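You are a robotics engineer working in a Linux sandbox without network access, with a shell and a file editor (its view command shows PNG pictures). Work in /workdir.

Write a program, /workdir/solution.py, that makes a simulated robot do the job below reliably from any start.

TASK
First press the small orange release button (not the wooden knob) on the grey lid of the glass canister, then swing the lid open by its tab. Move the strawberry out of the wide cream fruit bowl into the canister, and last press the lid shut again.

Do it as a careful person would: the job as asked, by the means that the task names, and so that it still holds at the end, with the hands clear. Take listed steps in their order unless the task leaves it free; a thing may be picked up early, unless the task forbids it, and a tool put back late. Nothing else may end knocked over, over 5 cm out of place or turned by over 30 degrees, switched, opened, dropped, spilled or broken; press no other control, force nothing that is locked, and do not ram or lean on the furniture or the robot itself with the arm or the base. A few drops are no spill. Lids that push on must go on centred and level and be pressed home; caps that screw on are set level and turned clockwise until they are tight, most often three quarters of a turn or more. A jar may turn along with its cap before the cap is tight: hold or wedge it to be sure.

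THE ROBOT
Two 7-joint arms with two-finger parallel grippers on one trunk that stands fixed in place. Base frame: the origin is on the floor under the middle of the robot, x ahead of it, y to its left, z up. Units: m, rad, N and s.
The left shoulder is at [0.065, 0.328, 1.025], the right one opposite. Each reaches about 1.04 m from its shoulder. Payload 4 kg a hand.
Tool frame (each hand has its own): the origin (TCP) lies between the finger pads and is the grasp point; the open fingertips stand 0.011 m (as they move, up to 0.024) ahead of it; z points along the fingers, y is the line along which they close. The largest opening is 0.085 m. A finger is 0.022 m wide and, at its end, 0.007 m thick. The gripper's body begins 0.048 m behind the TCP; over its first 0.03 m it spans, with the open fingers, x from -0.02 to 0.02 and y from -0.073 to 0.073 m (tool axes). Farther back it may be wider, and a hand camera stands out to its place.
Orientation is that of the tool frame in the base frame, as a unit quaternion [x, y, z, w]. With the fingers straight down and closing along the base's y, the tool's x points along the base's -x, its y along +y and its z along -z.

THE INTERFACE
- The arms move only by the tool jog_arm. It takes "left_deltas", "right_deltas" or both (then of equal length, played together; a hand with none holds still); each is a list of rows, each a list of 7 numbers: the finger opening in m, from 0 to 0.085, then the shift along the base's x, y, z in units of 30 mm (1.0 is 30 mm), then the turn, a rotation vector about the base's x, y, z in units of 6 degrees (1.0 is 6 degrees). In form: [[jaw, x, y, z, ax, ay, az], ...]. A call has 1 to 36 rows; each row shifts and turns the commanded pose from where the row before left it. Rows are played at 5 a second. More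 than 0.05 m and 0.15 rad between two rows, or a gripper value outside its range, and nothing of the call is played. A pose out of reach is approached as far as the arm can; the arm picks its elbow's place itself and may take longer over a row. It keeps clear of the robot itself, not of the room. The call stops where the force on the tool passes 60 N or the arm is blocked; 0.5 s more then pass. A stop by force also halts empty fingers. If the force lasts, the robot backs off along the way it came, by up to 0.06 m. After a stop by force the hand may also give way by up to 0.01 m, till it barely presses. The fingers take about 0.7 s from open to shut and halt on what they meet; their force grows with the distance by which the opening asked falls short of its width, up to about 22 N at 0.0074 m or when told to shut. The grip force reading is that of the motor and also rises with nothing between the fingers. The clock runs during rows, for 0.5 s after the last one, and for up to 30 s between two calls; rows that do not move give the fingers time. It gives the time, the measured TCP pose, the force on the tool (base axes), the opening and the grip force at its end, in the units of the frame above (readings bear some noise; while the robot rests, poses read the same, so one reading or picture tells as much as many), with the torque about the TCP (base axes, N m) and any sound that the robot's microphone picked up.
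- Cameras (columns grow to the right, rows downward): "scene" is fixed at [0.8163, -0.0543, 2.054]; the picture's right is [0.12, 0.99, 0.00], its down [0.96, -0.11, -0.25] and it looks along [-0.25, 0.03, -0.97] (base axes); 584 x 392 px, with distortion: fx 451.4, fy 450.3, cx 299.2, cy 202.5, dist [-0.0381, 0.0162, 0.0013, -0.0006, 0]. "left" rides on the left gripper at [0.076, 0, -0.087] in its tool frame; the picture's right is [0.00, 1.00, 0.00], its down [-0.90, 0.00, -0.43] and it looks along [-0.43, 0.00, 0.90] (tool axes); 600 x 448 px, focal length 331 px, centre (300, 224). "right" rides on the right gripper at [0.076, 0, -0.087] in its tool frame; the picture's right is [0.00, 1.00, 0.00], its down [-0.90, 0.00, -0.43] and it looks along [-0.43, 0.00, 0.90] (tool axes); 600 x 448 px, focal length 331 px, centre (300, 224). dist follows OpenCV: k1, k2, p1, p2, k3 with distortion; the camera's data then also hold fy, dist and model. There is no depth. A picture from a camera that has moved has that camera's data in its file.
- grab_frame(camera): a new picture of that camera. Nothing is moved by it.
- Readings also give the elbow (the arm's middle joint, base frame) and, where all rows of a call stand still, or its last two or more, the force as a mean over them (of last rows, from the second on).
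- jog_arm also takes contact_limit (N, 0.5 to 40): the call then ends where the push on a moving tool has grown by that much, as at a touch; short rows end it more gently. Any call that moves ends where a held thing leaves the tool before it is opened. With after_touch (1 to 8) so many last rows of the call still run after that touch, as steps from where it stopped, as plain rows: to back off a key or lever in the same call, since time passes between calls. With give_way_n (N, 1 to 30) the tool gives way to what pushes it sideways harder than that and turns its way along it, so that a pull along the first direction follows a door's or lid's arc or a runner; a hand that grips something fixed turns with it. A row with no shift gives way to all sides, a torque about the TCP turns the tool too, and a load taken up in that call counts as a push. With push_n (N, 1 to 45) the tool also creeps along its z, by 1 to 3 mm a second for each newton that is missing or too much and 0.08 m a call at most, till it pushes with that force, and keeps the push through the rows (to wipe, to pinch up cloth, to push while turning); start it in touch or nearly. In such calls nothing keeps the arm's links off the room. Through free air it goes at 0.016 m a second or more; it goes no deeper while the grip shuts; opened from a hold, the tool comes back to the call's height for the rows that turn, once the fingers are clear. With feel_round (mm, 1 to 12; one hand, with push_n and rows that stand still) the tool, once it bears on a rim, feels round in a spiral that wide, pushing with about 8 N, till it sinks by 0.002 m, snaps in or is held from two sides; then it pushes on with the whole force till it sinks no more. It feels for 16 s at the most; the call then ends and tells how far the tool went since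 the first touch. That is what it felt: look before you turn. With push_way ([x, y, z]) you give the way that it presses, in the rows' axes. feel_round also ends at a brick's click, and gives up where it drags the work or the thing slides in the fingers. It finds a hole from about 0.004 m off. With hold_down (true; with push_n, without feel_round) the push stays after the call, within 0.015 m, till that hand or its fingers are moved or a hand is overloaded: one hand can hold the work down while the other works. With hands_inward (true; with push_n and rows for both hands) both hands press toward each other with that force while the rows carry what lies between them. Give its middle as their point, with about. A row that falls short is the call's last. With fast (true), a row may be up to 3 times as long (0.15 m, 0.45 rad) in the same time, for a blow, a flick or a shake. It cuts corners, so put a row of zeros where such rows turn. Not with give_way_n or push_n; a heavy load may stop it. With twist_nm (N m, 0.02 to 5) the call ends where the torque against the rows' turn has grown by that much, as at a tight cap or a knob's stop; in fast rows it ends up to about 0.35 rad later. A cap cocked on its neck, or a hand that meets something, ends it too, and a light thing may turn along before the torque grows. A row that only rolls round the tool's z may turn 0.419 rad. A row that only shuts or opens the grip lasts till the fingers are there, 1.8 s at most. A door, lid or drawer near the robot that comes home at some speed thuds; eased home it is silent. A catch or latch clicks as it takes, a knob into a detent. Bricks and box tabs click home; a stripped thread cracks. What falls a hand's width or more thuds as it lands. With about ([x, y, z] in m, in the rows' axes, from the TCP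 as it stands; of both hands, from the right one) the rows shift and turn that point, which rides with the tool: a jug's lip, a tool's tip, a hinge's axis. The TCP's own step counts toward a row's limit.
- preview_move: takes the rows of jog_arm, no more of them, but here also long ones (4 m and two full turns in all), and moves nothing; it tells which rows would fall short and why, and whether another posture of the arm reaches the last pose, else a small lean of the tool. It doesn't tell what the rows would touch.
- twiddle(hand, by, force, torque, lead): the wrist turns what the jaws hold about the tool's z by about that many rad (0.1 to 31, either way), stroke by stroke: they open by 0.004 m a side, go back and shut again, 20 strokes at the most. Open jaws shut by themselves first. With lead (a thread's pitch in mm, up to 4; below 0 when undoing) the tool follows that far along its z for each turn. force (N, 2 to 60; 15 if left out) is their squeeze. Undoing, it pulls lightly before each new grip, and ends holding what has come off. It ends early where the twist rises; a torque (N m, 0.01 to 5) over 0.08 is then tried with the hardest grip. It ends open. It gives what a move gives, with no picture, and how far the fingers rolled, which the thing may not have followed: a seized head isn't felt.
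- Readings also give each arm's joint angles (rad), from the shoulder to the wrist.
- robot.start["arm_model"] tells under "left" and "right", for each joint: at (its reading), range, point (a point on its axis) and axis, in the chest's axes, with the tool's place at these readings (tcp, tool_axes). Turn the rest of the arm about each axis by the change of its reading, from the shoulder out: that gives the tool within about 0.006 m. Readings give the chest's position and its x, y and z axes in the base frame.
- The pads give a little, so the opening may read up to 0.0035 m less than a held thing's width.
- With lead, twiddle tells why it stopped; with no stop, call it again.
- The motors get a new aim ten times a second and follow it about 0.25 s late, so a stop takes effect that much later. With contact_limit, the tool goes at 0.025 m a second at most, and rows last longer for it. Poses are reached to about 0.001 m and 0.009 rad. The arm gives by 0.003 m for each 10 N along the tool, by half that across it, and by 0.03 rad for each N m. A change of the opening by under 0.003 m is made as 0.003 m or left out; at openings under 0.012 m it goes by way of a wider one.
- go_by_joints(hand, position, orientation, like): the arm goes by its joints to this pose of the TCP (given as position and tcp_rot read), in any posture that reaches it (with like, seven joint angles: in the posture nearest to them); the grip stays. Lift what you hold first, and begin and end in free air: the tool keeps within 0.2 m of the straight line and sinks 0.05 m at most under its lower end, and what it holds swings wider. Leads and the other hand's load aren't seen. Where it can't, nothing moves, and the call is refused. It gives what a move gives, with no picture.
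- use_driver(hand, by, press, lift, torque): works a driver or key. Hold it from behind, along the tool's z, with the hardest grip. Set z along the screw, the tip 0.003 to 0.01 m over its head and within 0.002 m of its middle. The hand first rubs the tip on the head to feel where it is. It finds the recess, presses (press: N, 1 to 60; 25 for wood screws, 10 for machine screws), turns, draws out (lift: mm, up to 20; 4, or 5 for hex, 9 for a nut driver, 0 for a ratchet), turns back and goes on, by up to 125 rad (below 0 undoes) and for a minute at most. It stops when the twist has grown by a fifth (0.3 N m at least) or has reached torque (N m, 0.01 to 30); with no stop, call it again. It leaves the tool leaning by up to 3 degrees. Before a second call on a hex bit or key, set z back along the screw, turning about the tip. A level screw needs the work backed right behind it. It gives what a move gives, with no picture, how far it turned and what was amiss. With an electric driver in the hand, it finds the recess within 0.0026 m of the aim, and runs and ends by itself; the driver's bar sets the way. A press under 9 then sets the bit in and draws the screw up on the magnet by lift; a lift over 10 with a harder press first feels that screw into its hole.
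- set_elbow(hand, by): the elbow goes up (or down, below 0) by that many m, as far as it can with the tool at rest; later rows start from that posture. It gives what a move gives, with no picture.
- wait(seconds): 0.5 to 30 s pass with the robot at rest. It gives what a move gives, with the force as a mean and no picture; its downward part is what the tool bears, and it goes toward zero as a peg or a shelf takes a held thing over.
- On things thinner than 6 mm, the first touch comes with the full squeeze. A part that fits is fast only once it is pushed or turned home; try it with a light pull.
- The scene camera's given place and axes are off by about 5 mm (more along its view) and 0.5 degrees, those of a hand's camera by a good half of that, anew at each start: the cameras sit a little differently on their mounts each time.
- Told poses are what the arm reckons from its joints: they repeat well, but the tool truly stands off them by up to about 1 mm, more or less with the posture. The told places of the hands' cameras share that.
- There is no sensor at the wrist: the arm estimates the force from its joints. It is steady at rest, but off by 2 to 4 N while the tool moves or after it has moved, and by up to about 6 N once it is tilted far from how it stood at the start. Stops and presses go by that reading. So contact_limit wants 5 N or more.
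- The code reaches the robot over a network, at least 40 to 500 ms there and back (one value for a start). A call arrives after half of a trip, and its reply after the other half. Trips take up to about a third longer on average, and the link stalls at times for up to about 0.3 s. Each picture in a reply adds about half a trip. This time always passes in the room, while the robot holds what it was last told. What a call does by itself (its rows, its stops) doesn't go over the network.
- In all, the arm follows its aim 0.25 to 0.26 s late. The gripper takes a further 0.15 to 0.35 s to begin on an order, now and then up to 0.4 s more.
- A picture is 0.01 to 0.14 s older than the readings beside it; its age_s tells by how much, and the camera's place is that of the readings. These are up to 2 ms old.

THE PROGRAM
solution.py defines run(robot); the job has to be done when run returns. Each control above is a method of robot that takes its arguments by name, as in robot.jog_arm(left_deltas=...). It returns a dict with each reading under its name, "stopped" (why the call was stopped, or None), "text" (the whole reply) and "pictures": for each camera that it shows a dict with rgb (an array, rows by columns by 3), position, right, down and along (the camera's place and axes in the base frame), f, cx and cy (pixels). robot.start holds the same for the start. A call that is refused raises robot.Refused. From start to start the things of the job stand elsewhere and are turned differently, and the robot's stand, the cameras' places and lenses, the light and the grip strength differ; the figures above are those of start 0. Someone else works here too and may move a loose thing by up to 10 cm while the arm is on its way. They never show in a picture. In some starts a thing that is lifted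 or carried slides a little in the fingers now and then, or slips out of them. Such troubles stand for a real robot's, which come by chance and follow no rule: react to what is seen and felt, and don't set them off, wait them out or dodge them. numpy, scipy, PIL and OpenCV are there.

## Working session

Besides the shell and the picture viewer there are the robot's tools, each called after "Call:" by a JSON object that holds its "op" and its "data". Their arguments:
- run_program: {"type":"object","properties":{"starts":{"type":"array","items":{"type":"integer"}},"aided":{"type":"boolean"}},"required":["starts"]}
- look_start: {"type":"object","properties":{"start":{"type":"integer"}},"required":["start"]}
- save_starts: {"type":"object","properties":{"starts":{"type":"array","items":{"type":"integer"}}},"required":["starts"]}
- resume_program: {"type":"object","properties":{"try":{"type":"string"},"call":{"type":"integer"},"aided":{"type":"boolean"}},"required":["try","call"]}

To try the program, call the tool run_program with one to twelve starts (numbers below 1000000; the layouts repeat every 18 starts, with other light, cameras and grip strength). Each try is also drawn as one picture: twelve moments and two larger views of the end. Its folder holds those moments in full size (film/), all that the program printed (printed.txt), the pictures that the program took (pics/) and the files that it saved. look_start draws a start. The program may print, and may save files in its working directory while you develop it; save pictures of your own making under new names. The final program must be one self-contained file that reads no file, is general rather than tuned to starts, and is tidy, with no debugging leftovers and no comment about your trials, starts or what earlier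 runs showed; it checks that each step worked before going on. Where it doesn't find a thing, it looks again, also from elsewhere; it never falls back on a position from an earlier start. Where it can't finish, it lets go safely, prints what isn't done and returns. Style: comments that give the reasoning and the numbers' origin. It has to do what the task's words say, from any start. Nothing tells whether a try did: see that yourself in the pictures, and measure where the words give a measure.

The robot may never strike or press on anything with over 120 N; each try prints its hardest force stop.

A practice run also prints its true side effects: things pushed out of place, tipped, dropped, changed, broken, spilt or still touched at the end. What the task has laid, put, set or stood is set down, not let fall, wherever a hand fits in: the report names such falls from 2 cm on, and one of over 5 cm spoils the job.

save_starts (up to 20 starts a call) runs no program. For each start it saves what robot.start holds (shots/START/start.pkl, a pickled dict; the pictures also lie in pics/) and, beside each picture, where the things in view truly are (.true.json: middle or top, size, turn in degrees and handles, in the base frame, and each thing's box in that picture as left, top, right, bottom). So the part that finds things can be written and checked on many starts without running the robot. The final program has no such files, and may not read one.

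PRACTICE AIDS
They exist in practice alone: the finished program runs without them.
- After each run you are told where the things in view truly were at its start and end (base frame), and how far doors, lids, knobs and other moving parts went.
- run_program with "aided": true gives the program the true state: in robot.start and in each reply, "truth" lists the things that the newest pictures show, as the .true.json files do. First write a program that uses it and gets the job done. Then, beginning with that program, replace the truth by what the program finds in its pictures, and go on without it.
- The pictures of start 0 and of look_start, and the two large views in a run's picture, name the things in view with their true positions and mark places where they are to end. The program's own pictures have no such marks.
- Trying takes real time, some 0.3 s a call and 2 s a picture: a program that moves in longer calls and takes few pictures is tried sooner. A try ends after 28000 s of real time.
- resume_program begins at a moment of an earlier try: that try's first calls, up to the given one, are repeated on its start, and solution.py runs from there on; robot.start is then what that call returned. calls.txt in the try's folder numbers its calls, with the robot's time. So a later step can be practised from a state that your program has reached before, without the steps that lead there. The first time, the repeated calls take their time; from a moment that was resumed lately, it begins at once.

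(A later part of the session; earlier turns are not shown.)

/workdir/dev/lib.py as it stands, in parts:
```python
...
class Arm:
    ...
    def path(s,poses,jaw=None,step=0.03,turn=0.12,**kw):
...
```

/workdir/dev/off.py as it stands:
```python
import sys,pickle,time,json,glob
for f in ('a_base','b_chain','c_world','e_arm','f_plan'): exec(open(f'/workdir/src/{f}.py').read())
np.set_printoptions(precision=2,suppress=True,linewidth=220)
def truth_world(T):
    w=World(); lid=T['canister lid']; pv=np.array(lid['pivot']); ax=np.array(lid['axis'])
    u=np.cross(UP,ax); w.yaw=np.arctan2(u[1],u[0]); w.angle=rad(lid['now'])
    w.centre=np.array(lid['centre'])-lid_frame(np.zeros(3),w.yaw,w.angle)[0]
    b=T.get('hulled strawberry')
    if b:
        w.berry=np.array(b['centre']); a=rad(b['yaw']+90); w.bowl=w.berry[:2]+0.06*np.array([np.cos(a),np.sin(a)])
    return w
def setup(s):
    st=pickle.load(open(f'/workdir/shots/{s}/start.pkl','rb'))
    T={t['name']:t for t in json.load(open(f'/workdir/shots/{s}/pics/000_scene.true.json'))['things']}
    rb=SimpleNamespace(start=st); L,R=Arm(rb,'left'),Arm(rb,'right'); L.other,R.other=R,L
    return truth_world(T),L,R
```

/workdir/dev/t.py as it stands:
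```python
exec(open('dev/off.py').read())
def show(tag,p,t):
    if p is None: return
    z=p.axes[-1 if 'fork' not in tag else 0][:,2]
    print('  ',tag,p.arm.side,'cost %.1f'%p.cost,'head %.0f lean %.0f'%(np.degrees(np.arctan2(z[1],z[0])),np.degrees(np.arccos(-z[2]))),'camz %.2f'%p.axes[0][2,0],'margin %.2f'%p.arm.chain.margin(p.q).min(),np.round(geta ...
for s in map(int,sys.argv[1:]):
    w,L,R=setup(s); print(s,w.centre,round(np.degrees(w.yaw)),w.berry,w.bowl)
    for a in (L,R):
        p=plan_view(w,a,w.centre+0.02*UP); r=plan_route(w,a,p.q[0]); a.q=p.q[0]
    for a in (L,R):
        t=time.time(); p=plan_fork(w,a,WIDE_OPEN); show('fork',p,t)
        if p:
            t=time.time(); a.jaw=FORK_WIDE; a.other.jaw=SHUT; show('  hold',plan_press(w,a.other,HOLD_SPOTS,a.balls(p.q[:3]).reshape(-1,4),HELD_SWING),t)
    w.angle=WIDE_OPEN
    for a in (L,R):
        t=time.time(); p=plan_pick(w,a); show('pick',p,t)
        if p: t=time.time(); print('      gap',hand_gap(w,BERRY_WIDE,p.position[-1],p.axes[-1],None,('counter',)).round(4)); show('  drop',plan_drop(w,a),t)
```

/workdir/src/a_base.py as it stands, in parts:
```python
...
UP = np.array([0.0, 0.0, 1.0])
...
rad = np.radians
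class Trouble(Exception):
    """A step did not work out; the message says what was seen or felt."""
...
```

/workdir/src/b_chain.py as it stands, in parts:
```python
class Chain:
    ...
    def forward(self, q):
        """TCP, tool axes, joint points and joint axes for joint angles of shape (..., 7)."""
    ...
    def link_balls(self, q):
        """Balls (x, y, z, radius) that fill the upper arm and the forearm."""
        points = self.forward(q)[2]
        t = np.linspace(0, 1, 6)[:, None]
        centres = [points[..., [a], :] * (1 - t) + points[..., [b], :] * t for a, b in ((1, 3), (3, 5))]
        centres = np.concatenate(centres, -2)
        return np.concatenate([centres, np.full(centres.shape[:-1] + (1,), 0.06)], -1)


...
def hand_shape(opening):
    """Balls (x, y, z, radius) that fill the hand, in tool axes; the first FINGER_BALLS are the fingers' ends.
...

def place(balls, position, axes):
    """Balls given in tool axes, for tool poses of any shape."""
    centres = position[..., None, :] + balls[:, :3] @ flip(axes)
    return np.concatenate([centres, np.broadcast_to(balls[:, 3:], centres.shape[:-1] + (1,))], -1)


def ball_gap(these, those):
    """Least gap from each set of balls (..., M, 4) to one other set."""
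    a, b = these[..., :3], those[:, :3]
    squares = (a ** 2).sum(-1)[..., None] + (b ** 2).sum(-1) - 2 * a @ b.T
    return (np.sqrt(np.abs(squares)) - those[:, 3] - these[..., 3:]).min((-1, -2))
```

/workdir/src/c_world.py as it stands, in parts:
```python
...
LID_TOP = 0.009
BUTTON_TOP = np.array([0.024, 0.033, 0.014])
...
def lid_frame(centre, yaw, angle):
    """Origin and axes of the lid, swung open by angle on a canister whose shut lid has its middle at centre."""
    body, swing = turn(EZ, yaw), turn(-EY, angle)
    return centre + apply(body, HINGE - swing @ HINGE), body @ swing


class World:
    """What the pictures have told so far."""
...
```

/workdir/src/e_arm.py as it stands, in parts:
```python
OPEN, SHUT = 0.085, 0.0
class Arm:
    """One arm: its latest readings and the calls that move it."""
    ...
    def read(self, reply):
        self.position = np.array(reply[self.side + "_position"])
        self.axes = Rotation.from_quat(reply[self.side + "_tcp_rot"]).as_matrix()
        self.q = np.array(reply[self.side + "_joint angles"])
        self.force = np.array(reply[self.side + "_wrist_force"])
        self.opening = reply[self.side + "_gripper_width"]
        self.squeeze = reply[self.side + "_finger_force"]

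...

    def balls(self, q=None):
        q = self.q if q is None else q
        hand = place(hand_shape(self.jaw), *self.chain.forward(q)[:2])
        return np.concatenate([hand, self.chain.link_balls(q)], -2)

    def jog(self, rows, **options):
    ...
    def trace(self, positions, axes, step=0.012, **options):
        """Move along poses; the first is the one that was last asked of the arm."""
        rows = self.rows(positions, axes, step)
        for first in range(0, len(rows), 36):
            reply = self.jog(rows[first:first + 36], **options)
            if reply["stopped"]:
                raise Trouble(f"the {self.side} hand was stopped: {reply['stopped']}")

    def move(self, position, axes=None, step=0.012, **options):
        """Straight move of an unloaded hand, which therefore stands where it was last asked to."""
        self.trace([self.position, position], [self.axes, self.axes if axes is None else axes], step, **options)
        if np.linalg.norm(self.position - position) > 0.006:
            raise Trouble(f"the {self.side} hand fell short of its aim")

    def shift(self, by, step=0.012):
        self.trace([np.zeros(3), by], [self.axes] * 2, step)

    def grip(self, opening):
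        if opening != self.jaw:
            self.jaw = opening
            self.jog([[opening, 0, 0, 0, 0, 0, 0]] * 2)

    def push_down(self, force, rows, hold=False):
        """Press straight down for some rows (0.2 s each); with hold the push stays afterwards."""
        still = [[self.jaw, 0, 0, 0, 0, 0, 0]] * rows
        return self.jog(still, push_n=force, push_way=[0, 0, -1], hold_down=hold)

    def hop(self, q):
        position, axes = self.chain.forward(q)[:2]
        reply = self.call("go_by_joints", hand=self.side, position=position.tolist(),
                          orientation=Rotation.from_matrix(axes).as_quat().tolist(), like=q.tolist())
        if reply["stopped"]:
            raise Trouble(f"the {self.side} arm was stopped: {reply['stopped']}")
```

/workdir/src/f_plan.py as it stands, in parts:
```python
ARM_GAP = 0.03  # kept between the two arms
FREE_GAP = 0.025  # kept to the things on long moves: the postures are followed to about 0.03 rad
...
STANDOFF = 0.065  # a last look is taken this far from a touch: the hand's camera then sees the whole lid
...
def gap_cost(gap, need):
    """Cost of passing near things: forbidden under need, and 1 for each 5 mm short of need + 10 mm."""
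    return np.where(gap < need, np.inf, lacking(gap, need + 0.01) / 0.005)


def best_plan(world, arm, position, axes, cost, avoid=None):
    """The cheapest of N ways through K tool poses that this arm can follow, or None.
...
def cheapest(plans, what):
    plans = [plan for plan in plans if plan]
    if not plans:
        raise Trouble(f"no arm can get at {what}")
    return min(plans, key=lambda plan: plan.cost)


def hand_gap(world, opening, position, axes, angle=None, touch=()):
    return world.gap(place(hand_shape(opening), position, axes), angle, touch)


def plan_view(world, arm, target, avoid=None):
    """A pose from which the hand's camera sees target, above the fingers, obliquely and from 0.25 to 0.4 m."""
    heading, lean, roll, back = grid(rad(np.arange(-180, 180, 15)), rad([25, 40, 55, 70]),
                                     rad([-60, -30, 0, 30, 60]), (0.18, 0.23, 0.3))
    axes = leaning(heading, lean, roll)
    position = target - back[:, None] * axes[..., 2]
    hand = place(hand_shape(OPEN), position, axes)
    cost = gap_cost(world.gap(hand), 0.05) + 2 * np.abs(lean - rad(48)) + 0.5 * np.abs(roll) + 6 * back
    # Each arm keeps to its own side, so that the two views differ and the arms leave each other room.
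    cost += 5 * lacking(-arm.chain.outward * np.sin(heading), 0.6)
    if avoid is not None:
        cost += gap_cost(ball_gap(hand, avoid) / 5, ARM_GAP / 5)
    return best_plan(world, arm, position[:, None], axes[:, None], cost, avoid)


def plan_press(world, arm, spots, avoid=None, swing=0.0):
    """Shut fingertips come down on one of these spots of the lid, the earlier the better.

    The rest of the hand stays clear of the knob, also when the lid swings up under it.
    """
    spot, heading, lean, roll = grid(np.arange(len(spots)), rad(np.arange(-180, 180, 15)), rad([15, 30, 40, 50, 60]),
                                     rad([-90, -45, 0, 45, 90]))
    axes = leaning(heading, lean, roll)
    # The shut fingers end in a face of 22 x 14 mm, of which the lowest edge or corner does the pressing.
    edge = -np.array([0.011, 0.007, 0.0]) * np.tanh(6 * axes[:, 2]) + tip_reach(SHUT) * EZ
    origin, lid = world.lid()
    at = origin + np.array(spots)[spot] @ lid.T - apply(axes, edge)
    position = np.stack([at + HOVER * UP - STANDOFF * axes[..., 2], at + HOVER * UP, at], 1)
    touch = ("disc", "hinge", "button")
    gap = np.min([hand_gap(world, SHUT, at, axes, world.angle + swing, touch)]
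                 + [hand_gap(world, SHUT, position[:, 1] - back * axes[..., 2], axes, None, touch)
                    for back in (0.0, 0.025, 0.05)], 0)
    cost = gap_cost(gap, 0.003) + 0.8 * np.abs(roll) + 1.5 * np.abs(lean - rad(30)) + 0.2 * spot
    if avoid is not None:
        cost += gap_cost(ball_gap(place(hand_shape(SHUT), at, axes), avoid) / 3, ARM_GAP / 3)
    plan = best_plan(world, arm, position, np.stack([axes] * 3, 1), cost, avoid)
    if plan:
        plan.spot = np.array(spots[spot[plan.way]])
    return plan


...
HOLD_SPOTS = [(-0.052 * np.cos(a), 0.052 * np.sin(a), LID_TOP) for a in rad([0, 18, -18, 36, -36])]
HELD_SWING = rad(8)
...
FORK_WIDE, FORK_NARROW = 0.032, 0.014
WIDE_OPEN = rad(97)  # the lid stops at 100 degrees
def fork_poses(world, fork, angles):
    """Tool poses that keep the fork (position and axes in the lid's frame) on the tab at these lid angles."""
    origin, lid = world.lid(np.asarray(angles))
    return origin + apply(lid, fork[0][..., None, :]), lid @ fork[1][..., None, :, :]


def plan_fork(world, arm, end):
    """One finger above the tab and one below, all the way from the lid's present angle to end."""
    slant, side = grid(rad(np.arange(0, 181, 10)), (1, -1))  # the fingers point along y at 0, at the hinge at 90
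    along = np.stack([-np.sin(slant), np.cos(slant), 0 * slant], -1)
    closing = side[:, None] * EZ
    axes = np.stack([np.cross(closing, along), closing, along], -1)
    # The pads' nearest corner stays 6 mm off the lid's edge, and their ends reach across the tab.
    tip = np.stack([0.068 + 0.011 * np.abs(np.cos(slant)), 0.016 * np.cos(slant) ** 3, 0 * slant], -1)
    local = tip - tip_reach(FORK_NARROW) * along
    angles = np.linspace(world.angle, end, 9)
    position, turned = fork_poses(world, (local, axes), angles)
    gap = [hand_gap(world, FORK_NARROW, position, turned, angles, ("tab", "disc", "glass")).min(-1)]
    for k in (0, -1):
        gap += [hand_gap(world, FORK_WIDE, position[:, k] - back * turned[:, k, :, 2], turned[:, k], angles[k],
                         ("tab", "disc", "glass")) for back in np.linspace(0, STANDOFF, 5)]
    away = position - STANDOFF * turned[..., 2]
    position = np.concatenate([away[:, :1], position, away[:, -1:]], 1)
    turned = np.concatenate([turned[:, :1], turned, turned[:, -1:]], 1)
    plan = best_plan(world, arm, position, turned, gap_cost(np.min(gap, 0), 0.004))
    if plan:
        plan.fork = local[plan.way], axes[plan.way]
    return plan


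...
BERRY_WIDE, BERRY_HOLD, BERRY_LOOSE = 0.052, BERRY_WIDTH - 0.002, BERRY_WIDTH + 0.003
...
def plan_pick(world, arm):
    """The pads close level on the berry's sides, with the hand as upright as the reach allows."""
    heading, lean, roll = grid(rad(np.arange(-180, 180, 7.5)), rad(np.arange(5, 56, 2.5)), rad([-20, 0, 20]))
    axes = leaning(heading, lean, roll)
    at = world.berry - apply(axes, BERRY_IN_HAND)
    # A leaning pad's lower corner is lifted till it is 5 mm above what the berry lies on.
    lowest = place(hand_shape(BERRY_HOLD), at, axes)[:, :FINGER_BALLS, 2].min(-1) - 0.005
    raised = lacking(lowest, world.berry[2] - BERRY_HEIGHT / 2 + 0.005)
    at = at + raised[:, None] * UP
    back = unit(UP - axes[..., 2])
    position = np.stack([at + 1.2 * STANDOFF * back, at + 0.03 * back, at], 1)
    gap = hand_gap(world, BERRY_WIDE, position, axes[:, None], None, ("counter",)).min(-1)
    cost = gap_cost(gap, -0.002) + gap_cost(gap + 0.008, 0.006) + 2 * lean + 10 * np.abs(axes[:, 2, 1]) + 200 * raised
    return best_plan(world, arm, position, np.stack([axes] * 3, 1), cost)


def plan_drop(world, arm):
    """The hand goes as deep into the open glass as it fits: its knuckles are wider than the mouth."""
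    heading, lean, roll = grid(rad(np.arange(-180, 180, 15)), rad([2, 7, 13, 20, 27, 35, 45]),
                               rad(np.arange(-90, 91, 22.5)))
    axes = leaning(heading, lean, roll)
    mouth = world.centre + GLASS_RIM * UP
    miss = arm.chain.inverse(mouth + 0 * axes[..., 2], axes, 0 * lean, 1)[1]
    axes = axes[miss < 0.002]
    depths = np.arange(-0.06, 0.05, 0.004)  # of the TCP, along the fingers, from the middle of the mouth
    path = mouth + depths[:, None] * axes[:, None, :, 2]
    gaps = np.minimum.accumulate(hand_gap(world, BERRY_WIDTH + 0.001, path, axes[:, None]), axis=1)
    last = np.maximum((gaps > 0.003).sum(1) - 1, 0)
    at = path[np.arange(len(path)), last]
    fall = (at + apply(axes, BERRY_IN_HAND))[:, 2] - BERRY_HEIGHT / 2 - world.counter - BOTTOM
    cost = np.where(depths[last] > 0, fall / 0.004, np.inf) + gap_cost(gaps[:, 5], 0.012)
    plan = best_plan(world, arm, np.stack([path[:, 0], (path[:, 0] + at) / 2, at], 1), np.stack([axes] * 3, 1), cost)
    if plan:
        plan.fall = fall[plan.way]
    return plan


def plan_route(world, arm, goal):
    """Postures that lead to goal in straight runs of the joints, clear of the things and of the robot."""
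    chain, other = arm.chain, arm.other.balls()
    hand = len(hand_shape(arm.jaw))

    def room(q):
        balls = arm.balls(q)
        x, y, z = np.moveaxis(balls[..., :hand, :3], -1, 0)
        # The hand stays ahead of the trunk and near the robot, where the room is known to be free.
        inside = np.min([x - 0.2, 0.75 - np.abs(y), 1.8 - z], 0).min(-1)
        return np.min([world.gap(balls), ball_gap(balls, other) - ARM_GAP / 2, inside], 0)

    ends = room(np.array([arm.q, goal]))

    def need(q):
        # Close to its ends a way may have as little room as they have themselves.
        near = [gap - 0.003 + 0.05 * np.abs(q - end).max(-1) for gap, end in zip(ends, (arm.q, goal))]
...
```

```bash
cd /workdir && python3 - <<'EOF'
s=open('src/b_chain.py').read()
s=s.replace('''def place(balls''','''def hand_hull(opening):
    """A few large balls round the hand, enough to keep the two arms apart."""
    pairs = [(0, opening / 2, 0, 0.025), (0, 0.032, -0.06, 0.042)]
    single = [(0.075, 0, -0.105, 0.042), (-0.01, 0, -0.11, 0.055), (0.028, 0, -0.18, 0.065), (0, 0, -0.25, 0.05)]
    return np.array([(x, s * y, z, r) for x, y, z, r in pairs for s in (-1, 1)] + single)


def place(balls''')
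open('src/b_chain.py','w').write(s)
s=open('src/e_arm.py').read()
s=s.replace('''    def balls(self, q=None):
        q = self.q if q is None else q
        hand = place(hand_shape(self.jaw), *self.chain.forward(q)[:2])
''','''    def balls(self, q=None):
        """Balls round the whole arm, as it stands or in the postures q."""
        q = self.q if q is None else q
        hand = place(hand_hull(self.jaw), *self.chain.forward(q)[:2])
''')
open('src/e_arm.py','w').write(s)
s=open('src/f_plan.py').read()
s=s.replace('''    hand = place(hand_shape(OPEN), position, axes)
    cost = gap_cost(world.gap(hand), 0.05)''','''    cost = gap_cost(hand_gap(world, OPEN, position, axes), 0.05)''')
s=s.replace("ball_gap(hand, avoid) / 5","ball_gap(place(hand_hull(OPEN), position, axes), avoid) / 5")
s=s.replace("ball_gap(place(hand_shape(SHUT), at, axes), avoid)","ball_gap(place(hand_hull(SHUT), at, axes), avoid)")
s=s.replace('''    hand = len(hand_shape(arm.jaw))

    def room(q):
        balls = arm.balls(q)
        x, y, z = np.moveaxis(balls[..., :hand, :3], -1, 0)
''','''
    def room(q):
        hand = place(hand_shape(arm.jaw), *chain.forward(q)[:2])
        x, y, z = np.moveaxis(hand[..., :3], -1, 0)
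''').replace("np.min([world.gap(balls), ball_gap(balls, other) - ARM_GAP / 2, inside], 0)","np.min([world.gap(hand), world.gap(chain.link_balls(q)), ball_gap(arm.balls(q), other), inside], 0)")
s=s.replace('''    gaps = np.minimum.accumulate(hand_gap(world, BERRY_WIDTH + 0.001, path, axes[:, None]), axis=1)
''','''    gaps = np.stack([hand_gap(world, BERRY_WIDTH + 0.001, path[:, k], axes) for k in range(len(depths))], 1)
    gaps = np.minimum.accumulate(gaps, axis=1)
''')
s=s.replace("ARM_GAP = 0.03 ","ARM_GAP = 0.02 ")
open('src/f_plan.py','w').write(s)
EOF
/usr/bin/time -v python3 dev/t.py $(seq 0 17) 2>&1 | grep -v "^\s[A-Z]" ; free -m
```

```text
bash: line 156: /usr/bin/time: No such file or directory
               total        used        free      shared  buff/cache   available
Mem:            3984         233        3852          13          45        3751
Swap:              0           0           0
```

```bash
cd /workdir && time python3 dev/t.py $(seq 0 17) 2>&1
```

```text
0 [0.68 0.09 1.05] -77 [ 0.89 -0.04  0.94] [ 0.94 -0.09]
   fork left cost 0.7 head 33 lean 90 camz 0.00 margin 0.51 4 t 0.0
     hold right cost 4.5 head 15 lean 40 camz 0.64 margin 0.95 [-0.05 -0.02  0.01] t 0.8
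   fork right cost 1.4 head 53 lean 90 camz 0.00 margin 0.53 9 t 0.0
     hold left cost 1.9 head -75 lean 60 camz 0.87 margin 0.60 [-0.04  0.03  0.01] t 0.6
   pick left cost 6.1 head -22 lean 45 camz 0.71 margin 0.63 1372 t 0.7
      gap -0.0013
     drop left cost 19.2 head 30 lean 13 camz 0.09 margin 0.29 0.071 t 0.7
   pick right cost 2.7 head 45 lean 40 camz 0.64 margin 0.42 1933 t 0.5
      gap 0.0068
     drop right cost 17.2 head 60 lean 27 camz 0.45 margin 0.65 0.067 t 0.3
1 [ 0.52 -0.01  1.05] -49 [0.83 0.15 0.94] [0.89 0.15]
   fork left cost 3.8 head 41 lean 90 camz 0.00 margin 0.25 1 t 0.0
     hold right cost 2.7 head -15 lean 50 camz 0.77 margin 0.68 [-0.05  0.02  0.01] t 0.6
   fork right cost 0.3 head 91 lean 90 camz 0.00 margin 0.57 11 t 0.0
     hold left cost 2.1 head -45 lean 50 camz 0.77 margin 0.54 [-0.04  0.03  0.01] t 0.6
   pick left cost 1.3 head -23 lean 25 camz 0.42 margin 0.56 1348 t 0.7
      gap 0.015
     drop left cost 16.5 head -180 lean 2 camz 0.00 margin 0.20 0.059 t 1.3
   pick right cost 6.1 head 22 lean 45 camz 0.71 margin 0.59 1750 t 0.7
      gap -0.0013
     drop right cost 16.1 head 60 lean 2 camz 0.01 margin 0.38 0.059 t 1.3
2 [ 0.58 -0.04  1.05] -54 [0.8  0.01 0.94] [0.86 0.01]
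   fork left cost 3.2 head 36 lean 90 camz 0.00 margin 0.36 1 t 0.0
     hold right cost 2.6 head -30 lean 60 camz 0.87 margin 0.50 [-0.04  0.03  0.01] t 0.5
   fork right cost 0.3 head 76 lean 90 camz 0.00 margin 0.76 9 t 0.0
     hold left cost 1.9 head -45 lean 50 camz 0.77 margin 0.71 [-0.04  0.03  0.01] t 0.6
   pick left cost 1.3 head -30 lean 28 camz 0.46 margin 0.61 1288 t 0.7
      gap 0.013
     drop left cost 18.3 head 15 lean 7 camz 0.11 margin 0.22 0.059 t 0.9
   pick right cost 1.4 head 38 lean 28 camz 0.46 margin 0.54 1855 t 0.6
      gap 0.0118
     drop right cost 16.4 head 75 lean 2 camz 0.00 margin 0.26 0.059 t 1.2
3 [ 0.6  -0.09  1.05] -106 [0.73 0.16 0.94] [0.77 0.21]
Traceback (most recent call last):
  File "/workdir/dev/t.py", line 9, in <module>
    p=plan_view(w,a,w.centre+0.02*UP); r=plan_route(w,a,p.q[0]); a.q=p.q[0]
                                         ~~~~~~~~~~^^^^^^^^^^^^
  File "<string>", line 218, in plan_route
Trouble: the right arm has no free way
real	0m15.304s
user	0m13.997s
sys	0m1.352s
```

```bash
cd /workdir && sed -i 's/p=plan_view(w,a,w.centre+0.02\*UP);/p=plan_view(w,a,w.centre+0.02*UP,a.other.balls());/' dev/t.py && time python3 dev/t.py $(seq 3 17) 2>&1
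```

```text
3 [ 0.6  -0.09  1.05] -106 [0.73 0.16 0.94] [0.77 0.21]
Traceback (most recent call last):
  File "/workdir/dev/t.py", line 9, in <module>
    p=plan_view(w,a,w.centre+0.02*UP,a.other.balls()); r=plan_route(w,a,p.q[0]); a.q=p.q[0]
                                                         ~~~~~~~~~~^^^^^^^^^^^^
  File "<string>", line 218, in plan_route
Trouble: the right arm has no free way
real	0m1.058s
user	0m1.168s
sys	0m0.093s
```

```bash
cd /workdir && cat > dev/t2.py <<'EOF'
exec(open('dev/off.py').read())
w,L,R=setup(3)
for a in (L,R):
    p=plan_view(w,a,w.centre+0.02*UP,a.other.balls()); print(p.position,p.q, a.q)
    q=np.linspace(a.q,p.q[0],12); hand=place(hand_shape(a.jaw),*a.chain.forward(q)[:2])
    print(a.chain.forward(q)[0]); print(hand[...,0].min(-1),w.gap(hand),w.gap(a.chain.link_balls(q)),ball_gap(a.balls(q),a.other.balls()))
    a.q=p.q[0]
EOF
python3 dev/t2.py
```

```text
[[0.56 0.05 1.18]] [[ 0.08  0.32 -0.    1.47 -1.    1.17  1.56]] [ 1.77 -0.42  1.26  1.62  0.4   1.65  2.64]
[[0.37 0.34 1.13]
 [0.37 0.3  1.15]
 [0.36 0.27 1.16]
 [0.36 0.23 1.18]
 [0.37 0.19 1.18]
 [0.38 0.16 1.18]
 [0.4  0.12 1.18]
 [0.42 0.09 1.18]
 [0.45 0.07 1.17]
 [0.48 0.05 1.17]
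 [0.52 0.05 1.17]
 [0.56 0.05 1.18]]
[0.29 0.28 0.27 0.27 0.28 0.3  0.32 0.35 0.38 0.41 0.45 0.48] [0.2  0.21 0.23 0.23 0.24 0.23 0.22 0.19 0.16 0.13 0.11 0.12] [0.04 0.04 0.04 0.04 0.04 0.04 0.04 0.04 0.04 0.04 0.04 0.04] [0.52 0.5  0.46 0.43 0.39 0.36 0.34 0.32 0.3  0.3  0.3  0.31]
[[ 0.53 -0.22  1.18]] [[-0.31  0.13  0.    1.72 -1.01  1.24  1.69]] [ 1.96 -0.65  1.11  1.62  0.59  1.8   2.35]
[[ 0.37 -0.34  1.13]
 [ 0.34 -0.33  1.15]
 [ 0.32 -0.31  1.17]
 [ 0.31 -0.28  1.18]
 [ 0.3  -0.25  1.18]
 [ 0.31 -0.22  1.19]
 [ 0.32 -0.2   1.18]
 [ 0.35 -0.18  1.18]
 [ 0.39 -0.17  1.18]
 [ 0.43 -0.17  1.18]
 [ 0.48 -0.18  1.18]
 [ 0.53 -0.22  1.18]]
[0.29 0.26 0.24 0.22 0.22 0.23 0.25 0.28 0.31 0.35 0.39 0.41] [0.2  0.21 0.23 0.24 0.24 0.24 0.22 0.19 0.16 0.14 0.12 0.12] [0.04 0.04 0.04 0.04 0.04 0.04 0.04 0.04 0.04 0.04 0.04 0.04] [0.31 0.31 0.31 0.3  0.27 0.25 0.22 0.19 0.17 0.17 0.18 0.19]
```

```bash
cd /workdir && python3 - <<'EOF'
s=open('src/b_chain.py').read()
s=s.replace('''        """Balls (x, y, z, radius) that fill the upper arm and the forearm."""''','''        """Balls (x, y, z, radius) that fill the arm from the middle of the upper arm to the wrist."""''')
s=s.replace("centres = np.concatenate(centres, -2)\n","centres = np.concatenate(centres, -2)[..., 3:, :]\n")
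open('src/b_chain.py','w').write(s)
s=open('src/f_plan.py').read()
s=s.replace("x - 0.2, 0.75","x - 0.15, 0.75")
open('src/f_plan.py','w').write(s)
EOF
time python3 dev/t.py $(seq 3 17) 2>&1
```

```text
3 [ 0.6  -0.09  1.05] -106 [0.73 0.16 0.94] [0.77 0.21]
   fork left cost 0.5 head 4 lean 90 camz 0.00 margin 0.59 5 t 0.1
     hold right cost 3.3 head -30 lean 40 camz 0.45 margin 0.56 [-0.04 -0.03  0.01] t 0.8
   fork right cost 3.9 head -16 lean 90 camz 0.00 margin 0.20 0 t 0.1
     hold left cost 2.0 head -90 lean 60 camz 0.87 margin 0.64 [-0.04  0.03  0.01] t 0.7
   pick left cost 0.7 head -38 lean 10 camz 0.17 margin 0.52 1204 t 0.9
      gap 0.0095
     drop left cost 18.5 head -15 lean 13 camz 0.16 margin 0.37 0.068 t 0.7
   pick right cost 1.6 head 22 lean 30 camz 0.50 margin 0.53 1732 t 0.9
      gap 0.0091
     drop right cost 16.4 head 30 lean 2 camz 0.00 margin 0.29 0.059 t 1.7
4 [ 0.59 -0.06  1.05] -167 [0.82 0.1  0.94] [0.88 0.1 ]
   fork left cost 2.0 head -67 lean 90 camz 0.00 margin 0.22 3 t 0.1
     hold right cost 2.2 head 90 lean 50 camz 0.77 margin 0.55 [-0.04  0.03  0.01] t 0.7
   fork right cost 3.6 head 103 lean 90 camz 0.00 margin 0.16 37 t 0.1
     hold left cost 2.4 head -75 lean 50 camz 0.54 margin 1.06 [-0.04 -0.03  0.01] t 0.7
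   pick left cost 1.3 head -23 lean 25 camz 0.42 margin 0.57 1348 t 0.9
      gap 0.015
     drop left cost 17.3 head -30 lean 27 camz 0.45 margin 0.96 0.067 t 1.0
   pick right cost 4.7 head 7 lean 35 camz 0.57 margin 0.23 1612 t 0.9
      gap 0.0037
     drop right cost 16.2 head 60 lean 2 camz 0.00 margin 0.26 0.059 t 1.6
5 [0.64 0.07 1.05] -63 [ 0.87 -0.05  0.94] [ 0.91 -0.09]
   fork left cost 1.2 head 37 lean 90 camz 0.00 margin 0.56 3 t 0.1
     hold right cost 3.1 head 0 lean 40 camz 0.00 margin 0.70 [-0.04 -0.03  0.01] t 0.8
   fork right cost 0.9 head 77 lean 90 camz 0.00 margin 0.74 11 t 0.1
     hold left cost 1.9 head -60 lean 50 camz 0.77 margin 1.01 [-0.04  0.03  0.01] t 0.8
   pick left cost 9.0 head -7 lean 40 camz 0.60 margin 0.43 1493 t 1.1
      gap -0.0011
     drop left cost 18.3 head 30 lean 7 camz 0.09 margin 0.18 0.063 t 1.3
   pick right cost 1.9 head 38 lean 35 camz 0.57 margin 0.52 1864 t 1.0
      gap 0.0081
     drop right cost 17.3 head 75 lean 27 camz 0.45 margin 0.58 0.067 t 0.5
6 [ 0.57 -0.06  1.05] 89 [0.7  0.14 0.94] [0.74 0.18]
   fork left cost 2.6 head -11 lean 90 camz 0.00 margin 0.12 34 t 0.1
     hold right cost 2.0 head 90 lean 50 camz 0.77 margin 0.67 [-0.04  0.03  0.01] t 0.7
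   fork right cost 0.8 head -31 lean 90 camz 0.00 margin 0.58 30 t 0.1
     hold left cost 2.9 head 0 lean 40 camz 0.45 margin 0.64 [-0.04  0.03  0.01] t 0.7
   pick left cost 0.8 head -23 lean 8 camz 0.13 margin 0.49 1327 t 0.9
      gap 0.0097
     drop left cost 17.2 head -45 lean 7 camz 0.00 margin 0.29 0.063 t 1.1
   pick right cost 1.3 head 53 lean 25 camz 0.42 margin 0.54 1978 t 0.9
      gap 0.0171
     drop right cost 16.1 head -45 lean 2 camz 0.00 margin 0.27 0.059 t 1.5
7 [ 0.69 -0.16  1.05] 113 [0.89 0.17 0.94] [0.93 0.22]
   fork right cost 0.7 head -27 lean 90 camz 0.00 margin 0.51 26 t 0.0
   pick left cost 1.4 head -7 lean 30 camz 0.50 margin 0.50 1480 t 0.9
      gap 0.0096
     drop left cost 18.0 head -30 lean 27 camz 0.45 margin 0.31 0.067 t 0.2
8 [ 0.58 -0.13  1.05] 42 [0.8  0.19 0.94] [0.84 0.23]
   fork left cost 0.3 head -78 lean 90 camz 0.00 margin 0.87 30 t 0.1
     hold right cost 2.0 head 45 lean 50 camz 0.77 margin 0.50 [-0.04  0.03  0.01] t 0.7
   fork right cost 2.5 head -58 lean 90 camz 0.00 margin 0.21 34 t 0.0
     hold left cost 2.6 head -15 lean 40 camz 0.00 margin 0.84 [-0.04  0.03  0.01] t 0.7
   pick left cost 1.1 head -38 lean 20 camz 0.34 margin 0.50 1216 t 0.9
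      gap 0.0087
     drop left cost 17.2 head -90 lean 27 camz 0.45 margin 0.63 0.067 t 0.6
   pick right cost 5.0 head 45 lean 43 camz 0.68 margin 0.56 1936 t 0.6
      gap 0.0017
     drop right cost 16.0 head -90 lean 2 camz 0.00 margin 0.30 0.059 t 1.6
9 [0.49 0.09 1.05] -67 [ 0.91 -0.14  0.94] [ 0.96 -0.18]
   fork left cost 1.6 head 43 lean 90 camz 0.00 margin 0.35 5 t 0.0
     hold right cost 3.2 head 0 lean 40 camz 0.64 margin 0.54 [-0.05 -0.02  0.01] t 0.7
   fork right cost 1.6 head 83 lean 90 camz 0.00 margin 0.32 13 t 0.1
     hold left cost 2.0 head -60 lean 50 camz 0.77 margin 0.58 [-0.04  0.03  0.01] t 0.6
   pick right cost 3.0 head 23 lean 32 camz 0.54 margin 0.19 1735 t 0.7
      gap 0.0082
     drop right cost 16.5 head 45 lean 7 camz 0.05 margin 0.45 0.063 t 1.4
10 [ 0.65 -0.13  1.05] 154 [0.74 0.17 0.94] [0.78 0.21]
   fork right cost 2.0 head 54 lean 90 camz 0.00 margin 0.23 35 t 0.1
     hold left cost 3.4 head -90 lean 60 camz 0.61 margin 0.52 [-0.04 -0.03  0.01] t 0.6
   pick left cost 0.7 head -30 lean 10 camz 0.17 margin 0.51 1267 t 0.8
      gap 0.0094
     drop left cost 17.2 head -60 lean 27 camz 0.45 margin 0.64 0.067 t 0.3
   pick right cost 1.6 head 38 lean 30 camz 0.50 margin 0.48 1858 t 0.7
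      gap 0.0096
     drop right cost 16.6 head 30 lean 7 camz 0.00 margin 0.38 0.063 t 1.2
11 [ 0.57 -0.01  1.05] 94 [0.79 0.05 0.94] [0.85 0.05]
   fork left cost 3.6 head 4 lean 90 camz 0.00 margin 0.24 37 t 0.1
     hold right cost 2.0 head 90 lean 60 camz 0.87 margin 0.51 [-0.04 -0.03  0.01] t 0.7
   fork right cost 0.7 head -16 lean 90 camz 0.00 margin 0.46 33 t 0.0
     hold left cost 4.4 head 15 lean 30 camz 0.50 margin 0.52 [-0.04  0.03  0.01] t 0.7
   pick left cost 1.2 head -30 lean 23 camz 0.38 margin 0.53 1282 t 0.7
      gap 0.0134
     drop left cost 16.6 head -45 lean 7 camz 0.00 margin 0.41 0.063 t 1.3
   pick right cost 1.7 head 7 lean 30 camz 0.50 margin 0.55 1606 t 0.8
      gap 0.0096
     drop right cost 16.6 head -15 lean 2 camz 0.01 margin 0.22 0.059 t 1.3
12 [0.61 0.06 1.05] -82 [0.83 0.01 0.94] [ 0.88 -0.03]
   fork left cost 0.7 head 28 lean 90 camz 0.00 margin 0.55 4 t 0.0
     hold right cost 3.6 head 0 lean 40 camz 0.45 margin 0.67 [-0.04 -0.03  0.01] t 0.7
   fork right cost 1.8 head 48 lean 90 camz 0.00 margin 0.21 9 t 0.1
     hold left cost 1.7 head -75 lean 60 camz 0.87 margin 0.68 [-0.04  0.03  0.01] t 0.6
   pick left cost 3.1 head 0 lean 32 camz 0.54 margin 0.52 1546 t 0.8
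      gap 0.0049
     drop left cost 16.8 head 30 lean 2 camz 0.01 margin 0.16 0.059 t 1.2
   pick right cost 1.6 head 38 lean 32 camz 0.54 margin 0.52 1861 t 0.8
      gap 0.0081
     drop right cost 17.1 head 60 lean 27 camz 0.45 margin 0.91 0.067 t 0.7
13 [ 0.68 -0.09  1.05] 67 [0.74 0.25 0.94] [0.78 0.29]
   fork left cost 0.4 head -63 lean 90 camz 0.00 margin 0.80 28 t 0.1
     hold right cost 1.8 head 75 lean 60 camz 0.87 margin 0.66 [-0.04  0.03  0.01] t 0.8
   fork right cost 1.0 head -43 lean 90 camz 0.00 margin 0.45 32 t 0.1
     hold left cost 2.6 head -15 lean 50 camz 0.54 margin 1.06 [-0.05  0.02  0.01] t 0.8
   pick left cost 0.7 head -15 lean 10 camz 0.17 margin 0.55 1393 t 1.0
      gap 0.01
     drop left cost 17.2 head -60 lean 27 camz 0.45 margin 0.62 0.067 t 0.3
   pick right cost 4.5 head 45 lean 35 camz 0.57 margin 0.22 1927 t 0.7
      gap 0.0041
     drop right cost 18.5 head 0 lean 7 camz 0.11 margin 0.14 0.059 t 0.9
14 [ 0.6  -0.02  1.05] -79 [0.73 0.17 0.94] [0.77 0.21]
   fork left cost 0.8 head 31 lean 90 camz 0.00 margin 0.48 5 t 0.1
     hold right cost 2.7 head -15 lean 50 camz 0.77 margin 0.78 [-0.05  0.    0.01] t 0.8
   fork right cost 0.5 head 61 lean 90 camz 0.00 margin 0.47 11 t 0.1
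     hold left cost 1.7 head -75 lean 60 camz 0.87 margin 0.83 [-0.04  0.03  0.01] t 0.8
   pick left cost 0.7 head -38 lean 10 camz 0.17 margin 0.50 1204 t 1.0
      gap 0.0095
     drop left cost 19.2 head 15 lean 7 camz 0.05 margin 0.15 0.063 t 1.2
   pick right cost 5.3 head 75 lean 35 camz 0.57 margin 0.26 2179 t 0.9
      gap 0.0013
     drop right cost 16.6 head 30 lean 7 camz 0.05 margin 0.39 0.063 t 1.4
15 [ 0.64 -0.09  1.05] 158 [0.93 0.1  0.94] [0.99 0.1 ]
   fork right cost 2.0 head 58 lean 90 camz 0.00 margin 0.22 35 t 0.1
     hold left cost 3.0 head -90 lean 50 camz 0.54 margin 0.41 [-0.04 -0.03  0.01] t 0.8
   pick left cost 4.7 head 0 lean 43 camz 0.68 margin 0.50 1558 t 1.0
      gap 0.0017
     drop left cost 17.2 head -60 lean 27 camz 0.45 margin 0.84 0.067 t 0.5
16 [ 0.55 -0.06  1.05] -43 [ 0.8  -0.01  0.94] [ 0.86 -0.01]
   fork right cost 0.3 head 77 lean 90 camz 0.00 margin 0.60 7 t 0.1
     hold left cost 2.0 head -45 lean 50 camz 0.77 margin 0.66 [-0.04  0.03  0.01] t 0.8
   pick left cost 1.5 head -30 lean 28 camz 0.46 margin 0.54 1288 t 0.8
      gap 0.013
     drop left cost 25.1 head 45 lean 27 camz 0.32 margin 0.14 0.089 t 1.3
   pick right cost 1.3 head 23 lean 25 camz 0.42 margin 0.51 1726 t 0.8
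      gap 0.015
     drop right cost 15.8 head 90 lean 2 camz 0.00 margin 0.34 0.059 t 1.8
17 [0.56 0.15 1.05] 108 [ 0.82 -0.1   0.94] [ 0.86 -0.14]
   fork right cost 0.5 head -2 lean 90 camz 0.00 margin 0.55 32 t 0.1
     hold left cost 3.2 head 30 lean 40 camz 0.45 margin 0.63 [-0.04  0.03  0.01] t 0.8
   pick left cost 9.9 head -7 lean 48 camz 0.69 margin 0.83 1502 t 1.2
      gap -0.0017
     drop left cost 16.0 head -30 lean 2 camz 0.00 margin 0.44 0.059 t 1.9
   pick right cost 1.2 head 30 lean 25 camz 0.42 margin 0.55 1789 t 0.8
      gap 0.0083
     drop right cost 20.4 head -15 lean 27 camz 0.45 margin 0.42 0.078 t 0.5
real	1m20.748s
user	1m13.119s
sys	0m7.745s
```

```bash
cd /workdir && python3 - <<'EOF'
s=open('src/f_plan.py').read()
s=s.replace('''    if plan:
        plan.spot = np.array(spots[spot[plan.way]])
    return plan
''','''    if plan:
        plan.anchor = lambda: world.lid()[0] + world.lid()[1] @ spots[spot[plan.way]]
    return plan
''')
s=s.replace('''        plan.fork = local[plan.way], axes[plan.way]
''','''        plan.fork, plan.end = (local[plan.way], axes[plan.way]), end
        plan.anchor = lambda: fork_poses(world, plan.fork, [world.angle])[0][0]
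''')
s=s.replace('''    return best_plan(world, arm, position, np.stack([axes] * 3, 1), cost)
''','''    plan = best_plan(world, arm, position, np.stack([axes] * 3, 1), cost)
    if plan:
        plan.anchor = lambda: world.berry.copy()
    return plan
''')
s=s.replace('''        plan.fall = fall[plan.way]
''','''        plan.anchor = lambda: world.centre.copy()
''')
s=s.replace("np.stack([path[:, 0], (path[:, 0] + at) / 2, at], 1)","np.stack([path[:, 0], path[:, 7], at], 1)")
s=s.replace('''def plan_route''','''def plan_opening(world, arms):
    """Plans for the hand that lifts the tab and for the one that holds the canister down.

    Where the arms would cross, one that cannot swing the lid all the way only lifts it off its catch.
    """
    pairs = []
    for end in (WIDE_OPEN, HELD_SWING):
        for arm in arms:
            fork = plan_fork(world, arm, end)
            if fork:
                busy = fork.q[:3] if end == WIDE_OPEN else fork.q[[0, 1, -2]]
                hold = plan_press(world, arm.other, HOLD_SPOTS, arm.balls(busy).reshape(-1, 4), HELD_SWING)
                if hold:
                    pairs.append(SimpleNamespace(fork=fork, hold=hold, cost=fork.cost + hold.cost))
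        if pairs:
            break
    return cheapest(pairs, "the tab while the other holds the canister")


def plan_route''')
open('src/f_plan.py','w').write(s)
EOF
cat > src/g_job.py <<'EOF'
SAME_PLACE = 0.015  # a plan is shifted along with its thing up to this far, and made anew beyond
SHUT_SPOTS = [(0.048, 0.0, LID_TOP), (0.042, -0.02, LID_TOP)]  # over the catch, inside the glass's foot
ON_CATCH = rad(3)  # an unlatched lid rests on its catch at this angle


class Job:
    def __init__(self, robot):
        self.world = World()
        self.arms = Arm(robot, "left"), Arm(robot, "right")
        self.arms[0].other, self.arms[1].other = self.arms[::-1]
        self.eyes = Eyes(robot, self.arms, self.world)

    # ---- getting about

    def travel(self, arm, goal):
        """Short hops keep the arm on the straight joint runs that were checked."""
        for via in plan_route(self.world, arm, goal):
            hops = int(np.abs(via - arm.q).max() / 0.6) + 1
            for q in np.linspace(arm.q, via, hops + 1)[1:]:
                arm.hop(q)

    def watch(self, arm, target, avoid=np.zeros((0, 4))):
        plan = plan_view(self.world, arm, target, np.vstack([avoid, arm.other.balls()]))
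        self.travel(arm, cheapest([plan], "a view").q[0])
        arm.grip(OPEN)

    def go(self, plan, opening):
        """To a plan's first pose, while the other hand keeps out of the way with its camera on the canister."""
        arm, other = plan.arm, plan.arm.other
        busy = arm.balls(plan.q).reshape(-1, 4)
        target = self.world.centre + 0.02 * UP
        x, y, z = (target - other.position) @ other.axes
        if np.hypot(x, y) > 0.06 or z < 0.15 or ball_gap(other.balls(), busy) < ARM_GAP:
            self.watch(other, target, busy)
        self.travel(arm, plan.q[0])
        arm.grip(opening)

    def close_in(self, plan, look, stages):
        """Look again from the first poses of a plan. False, with the hand backed off, if the thing has moved."""
        anchor = plan.origin
        for stage in range(stages):
            if stage:
                plan.arm.move(plan.position[stage])
            look()
            drift, anchor = plan.anchor() - anchor, plan.anchor()
            if np.linalg.norm(anchor - plan.origin) > SAME_PLACE:
                plan.arm.move(plan.position[0])
                return False
            plan.position = plan.position + drift
        return True

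    def approach(self, planner, opening, look, stages=2):
        for _ in range(5):
            plan = planner()
            plan.origin = plan.anchor()
            self.go(plan, opening)
            if self.close_in(plan, look, stages):
                return plan
        raise Trouble("what the hand was after kept moving")

    def press(self, plan, force, rows, hold=False):
        """From hovering over a spot: press on it, and tell how far below it the fingertips ended."""
        plan.arm.move(plan.position[-1] + 0.004 * UP, step=0.006)
        reply = plan.arm.push_down(force, rows, hold)
        log('press', force, 'F', plan.arm.force, 'off', 1000 * (plan.arm.position - plan.position[-1]), reply)
        return plan.position[-1][2] - plan.arm.position[2]

    def lift_off(self, plan):
        """The arm gives under a press, so it rises by a fixed way before its place is read again."""
        plan.arm.shift(0.03 * UP)
        log('lifted', 1000 * (plan.arm.position - plan.position[-1]))
        plan.arm.move(plan.position[0] + 0.015 * UP, step=0.02)

    def fork_in(self, plan):
        position, axes = fork_poses(self.world, plan.fork, [self.world.angle])
        plan.arm.move(position[0] - 0.045 * axes[0][:, 2], axes[0])
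        plan.arm.move(position[0], axes[0], step=0.008)
        plan.arm.grip(FORK_NARROW)

    def swing(self, plan, start, end, step):
        angles = np.linspace(start, end, int(abs(end - start) / step) + 2)
        plan.arm.trace(*fork_poses(self.world, plan.fork, angles))
        self.world.angle = end
        log('swing', np.degrees(end), 'F', plan.arm.force, 'w', plan.arm.opening, plan.arm.squeeze, 'off', 1000 * (plan.arm.position - fork_poses(self.world, plan.fork, [end])[0][0]), 'q', plan.arm.q)

    def fork_out(self, plan):
        plan.arm.grip(FORK_WIDE)
        plan.arm.shift(-STANDOFF * plan.arm.axes[:, 2])

    # ---- the steps

    def survey(self):
        self.eyes.find_things()
        for arm in self.arms:
            self.watch(arm, self.world.centre + 0.02 * UP)
        self.eyes.canister()

    def press_button(self):
        plan = self.approach(lambda: cheapest([plan_press(self.world, arm, [BUTTON_TOP]) for arm in self.arms],
                                              "the button"), SHUT, self.eyes.canister)
        self.press(plan, 16, 12)
        self.eyes.peek('button')
        self.lift_off(plan)

    def unlatch(self, force):
        for _ in range(5):
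            pair = plan_opening(self.world, self.arms)
            fork, hold = pair.fork, pair.hold
            hold.origin = hold.anchor()
            self.go(fork, FORK_WIDE)
            hold.arm.grip(SHUT)
            self.travel(hold.arm, hold.q[0])
            if self.close_in(hold, self.eyes.canister, 2):
                break
        self.press(hold, force, 15, hold=True)
        self.eyes.canister()
        self.fork_in(fork)
        for k in range(4):
            self.swing(fork, HELD_SWING * k / 4, HELD_SWING * (k + 1) / 4, rad(1))
            self.eyes.peek('unlatch')
        self.lift_off(hold)
        self.eyes.peek('left')
        if fork.end == WIDE_OPEN:
            self.watch(hold.arm, self.world.centre + 0.02 * UP, fork.arm.balls(fork.q).reshape(-1, 4))
            self.swing(fork, HELD_SWING, WIDE_OPEN, rad(3))
        else:
            self.swing(fork, HELD_SWING, ON_CATCH, rad(1))
        self.fork_out(fork)
        self.eyes.canister(swung=True)

    def swing_lid(self, end):
        plan = self.approach(lambda: cheapest([plan_fork(self.world, arm, end) for arm in self.arms], "the tab"),
                             FORK_WIDE, lambda: self.eyes.canister(swung=True), 1)
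        self.fork_in(plan)
        if end < self.world.angle:
            self.swing(plan, self.world.angle, rad(12), rad(3))
            self.swing(plan, rad(12), end, rad(1))
        else:
            self.swing(plan, self.world.angle, end, rad(3))
        self.fork_out(plan)
        self.eyes.canister(swung=True)

    def open_lid(self):
        self.unlatch(30)
        if self.world.angle < rad(85):
            self.swing_lid(WIDE_OPEN)

    def plan_carry(self):
        picks = []
        for arm in self.arms:
            pick = plan_pick(self.world, arm)
            drop = pick and plan_drop(self.world, arm)
            if drop:
                pick.cost += drop.cost / 3
                picks.append(pick)
        return cheapest(picks, "the strawberry")

    def move_berry(self):
        self.eyes.berry()
        plan = self.approach(self.plan_carry, BERRY_WIDE, self.eyes.berry)
        arm = plan.arm
        arm.move(plan.position[-1], step=0.006)
        log('at berry', arm.force, 1000 * (arm.position - plan.position[-1]))
        arm.grip(BERRY_HOLD)
        log('grip', arm.opening, arm.squeeze)
        arm.move(plan.position[0], step=0.01)
        log('lifted', arm.opening, arm.squeeze)
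        self.eyes.peek('held', arm)
        plan = self.approach(lambda: cheapest([plan_drop(self.world, arm)], "the canister"), BERRY_HOLD,
                             lambda: self.eyes.canister(swung=True))
        arm.move(plan.position[-1], step=0.005)
        log('in', arm.force, arm.opening, arm.squeeze)
        self.eyes.peek('in', arm)
        arm.grip(BERRY_LOOSE)
        arm.move(plan.position[0], step=0.01)
        self.eyes.berry()

    def shut_lid(self):
        self.swing_lid(ON_CATCH)
        plan = self.approach(lambda: cheapest([plan_press(self.world, arm, SHUT_SPOTS) for arm in self.arms],
                                              "the lid"), SHUT, lambda: self.eyes.canister(swung=True))
        self.press(plan, 30, 15)
        self.lift_off(plan)
        self.eyes.canister(swung=True)


def run(robot):
    job = Job(robot)
    try:
        job.survey()
        job.press_button()
        job.open_lid()
        job.move_berry()
        job.shut_lid()
    except Trouble as trouble:
        print("Not done:", trouble)
EOF
cat > dev/aided.py <<'EOF'
import pickle
np.set_printoptions(precision=3,suppress=True,linewidth=220)
def log(*a):
    out=[]
    for x in a:
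        if isinstance(x,dict): x=[l for l in x['text'].split('\n') if not l.startswith(('left_','right_','chest','clock')) and 'joints allow' not in l]
        out.append(x)
    print(*out)
class Eyes:
    def __init__(s,robot,arms,world):
        s.robot,s.arms,s.world=robot,arms,world; s.T={}; s.log=[]; s.absorb(robot.start); s.last=None
    def absorb(s,r):
        for t in r.get('truth',[]): s.T[t['name']]=t
    def shot(s,cam,tag):
        r=s.robot.grab_frame(camera=cam); s.absorb(r)
        s.log.append(dict(tag=tag,cam=cam,truth=r['truth'],pic={k:v for k,v in r['pictures'][cam].items()},arms={a.side:dict(q=a.q,position=a.position,axes=a.axes,opening=a.opening,jaw=a.jaw) for a in s.arms}))
        pickle.dump(s.log[-1],open('look%03d.pkl'%len(s.log),'wb'))
    def state(s,tag):
        lid=s.T['canister lid']; can=s.T['vacuum canister']; b=s.T['hulled strawberry']
        print('   T',tag,'lid',lid['centre'],lid['now'],'can',can['centre'],can['yaw'],can['tilt'],'btn',s.T['canister vent button']['now'],'berry',b['centre'],s.T.get('stoneware fruit bowl',{}).get('centre',''))
    def set_can(s):
        w=s.world; lid=s.T['canister lid']; ax=np.array(lid['axis'])
        u=np.cross(UP,ax); w.yaw=np.arctan2(u[1],u[0]); w.angle=rad(lid['now'])
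        w.centre=np.array(lid['centre'])-lid_frame(np.zeros(3),w.yaw,w.angle)[0]
    def find_things(s):
        w=s.world; s.set_can(); b=s.T['hulled strawberry']
        w.berry=np.array(b['centre']); a=rad(b['yaw']+90); w.bowl=w.berry[:2]+0.06*np.array([np.cos(a),np.sin(a)]); s.state('start')
    def canister(s,swung=False):
        for a in s.arms: s.shot(a.side,'canister')
        s.set_can(); s.state('canister')
    def berry(s):
        a=min(s.arms,key=lambda a:np.linalg.norm(a.position-s.world.berry))
        s.shot('scene','berry'); s.shot(a.side,'berry'); s.world.berry=np.array(s.T['hulled strawberry']['centre']); s.state('berry')
    def peek(s,tag,arm=None):
        s.shot((arm or min(s.arms,key=lambda a:a.jaw)).side,tag); s.state(tag)
EOF
cat > dev/build.sh <<'EOF'
#!/bin/bash
cd /workdir
if [ "$1" = aided ]; then cat src/a_base.py src/b_chain.py src/c_world.py dev/aided.py src/e_arm.py src/f_plan.py src/g_job.py > solution.py; fi
python3 -m py_compile solution.py && wc -l solution.py
EOF
chmod +x dev/build.sh; dev/build.sh aided
```

```text
803 solution.py
```

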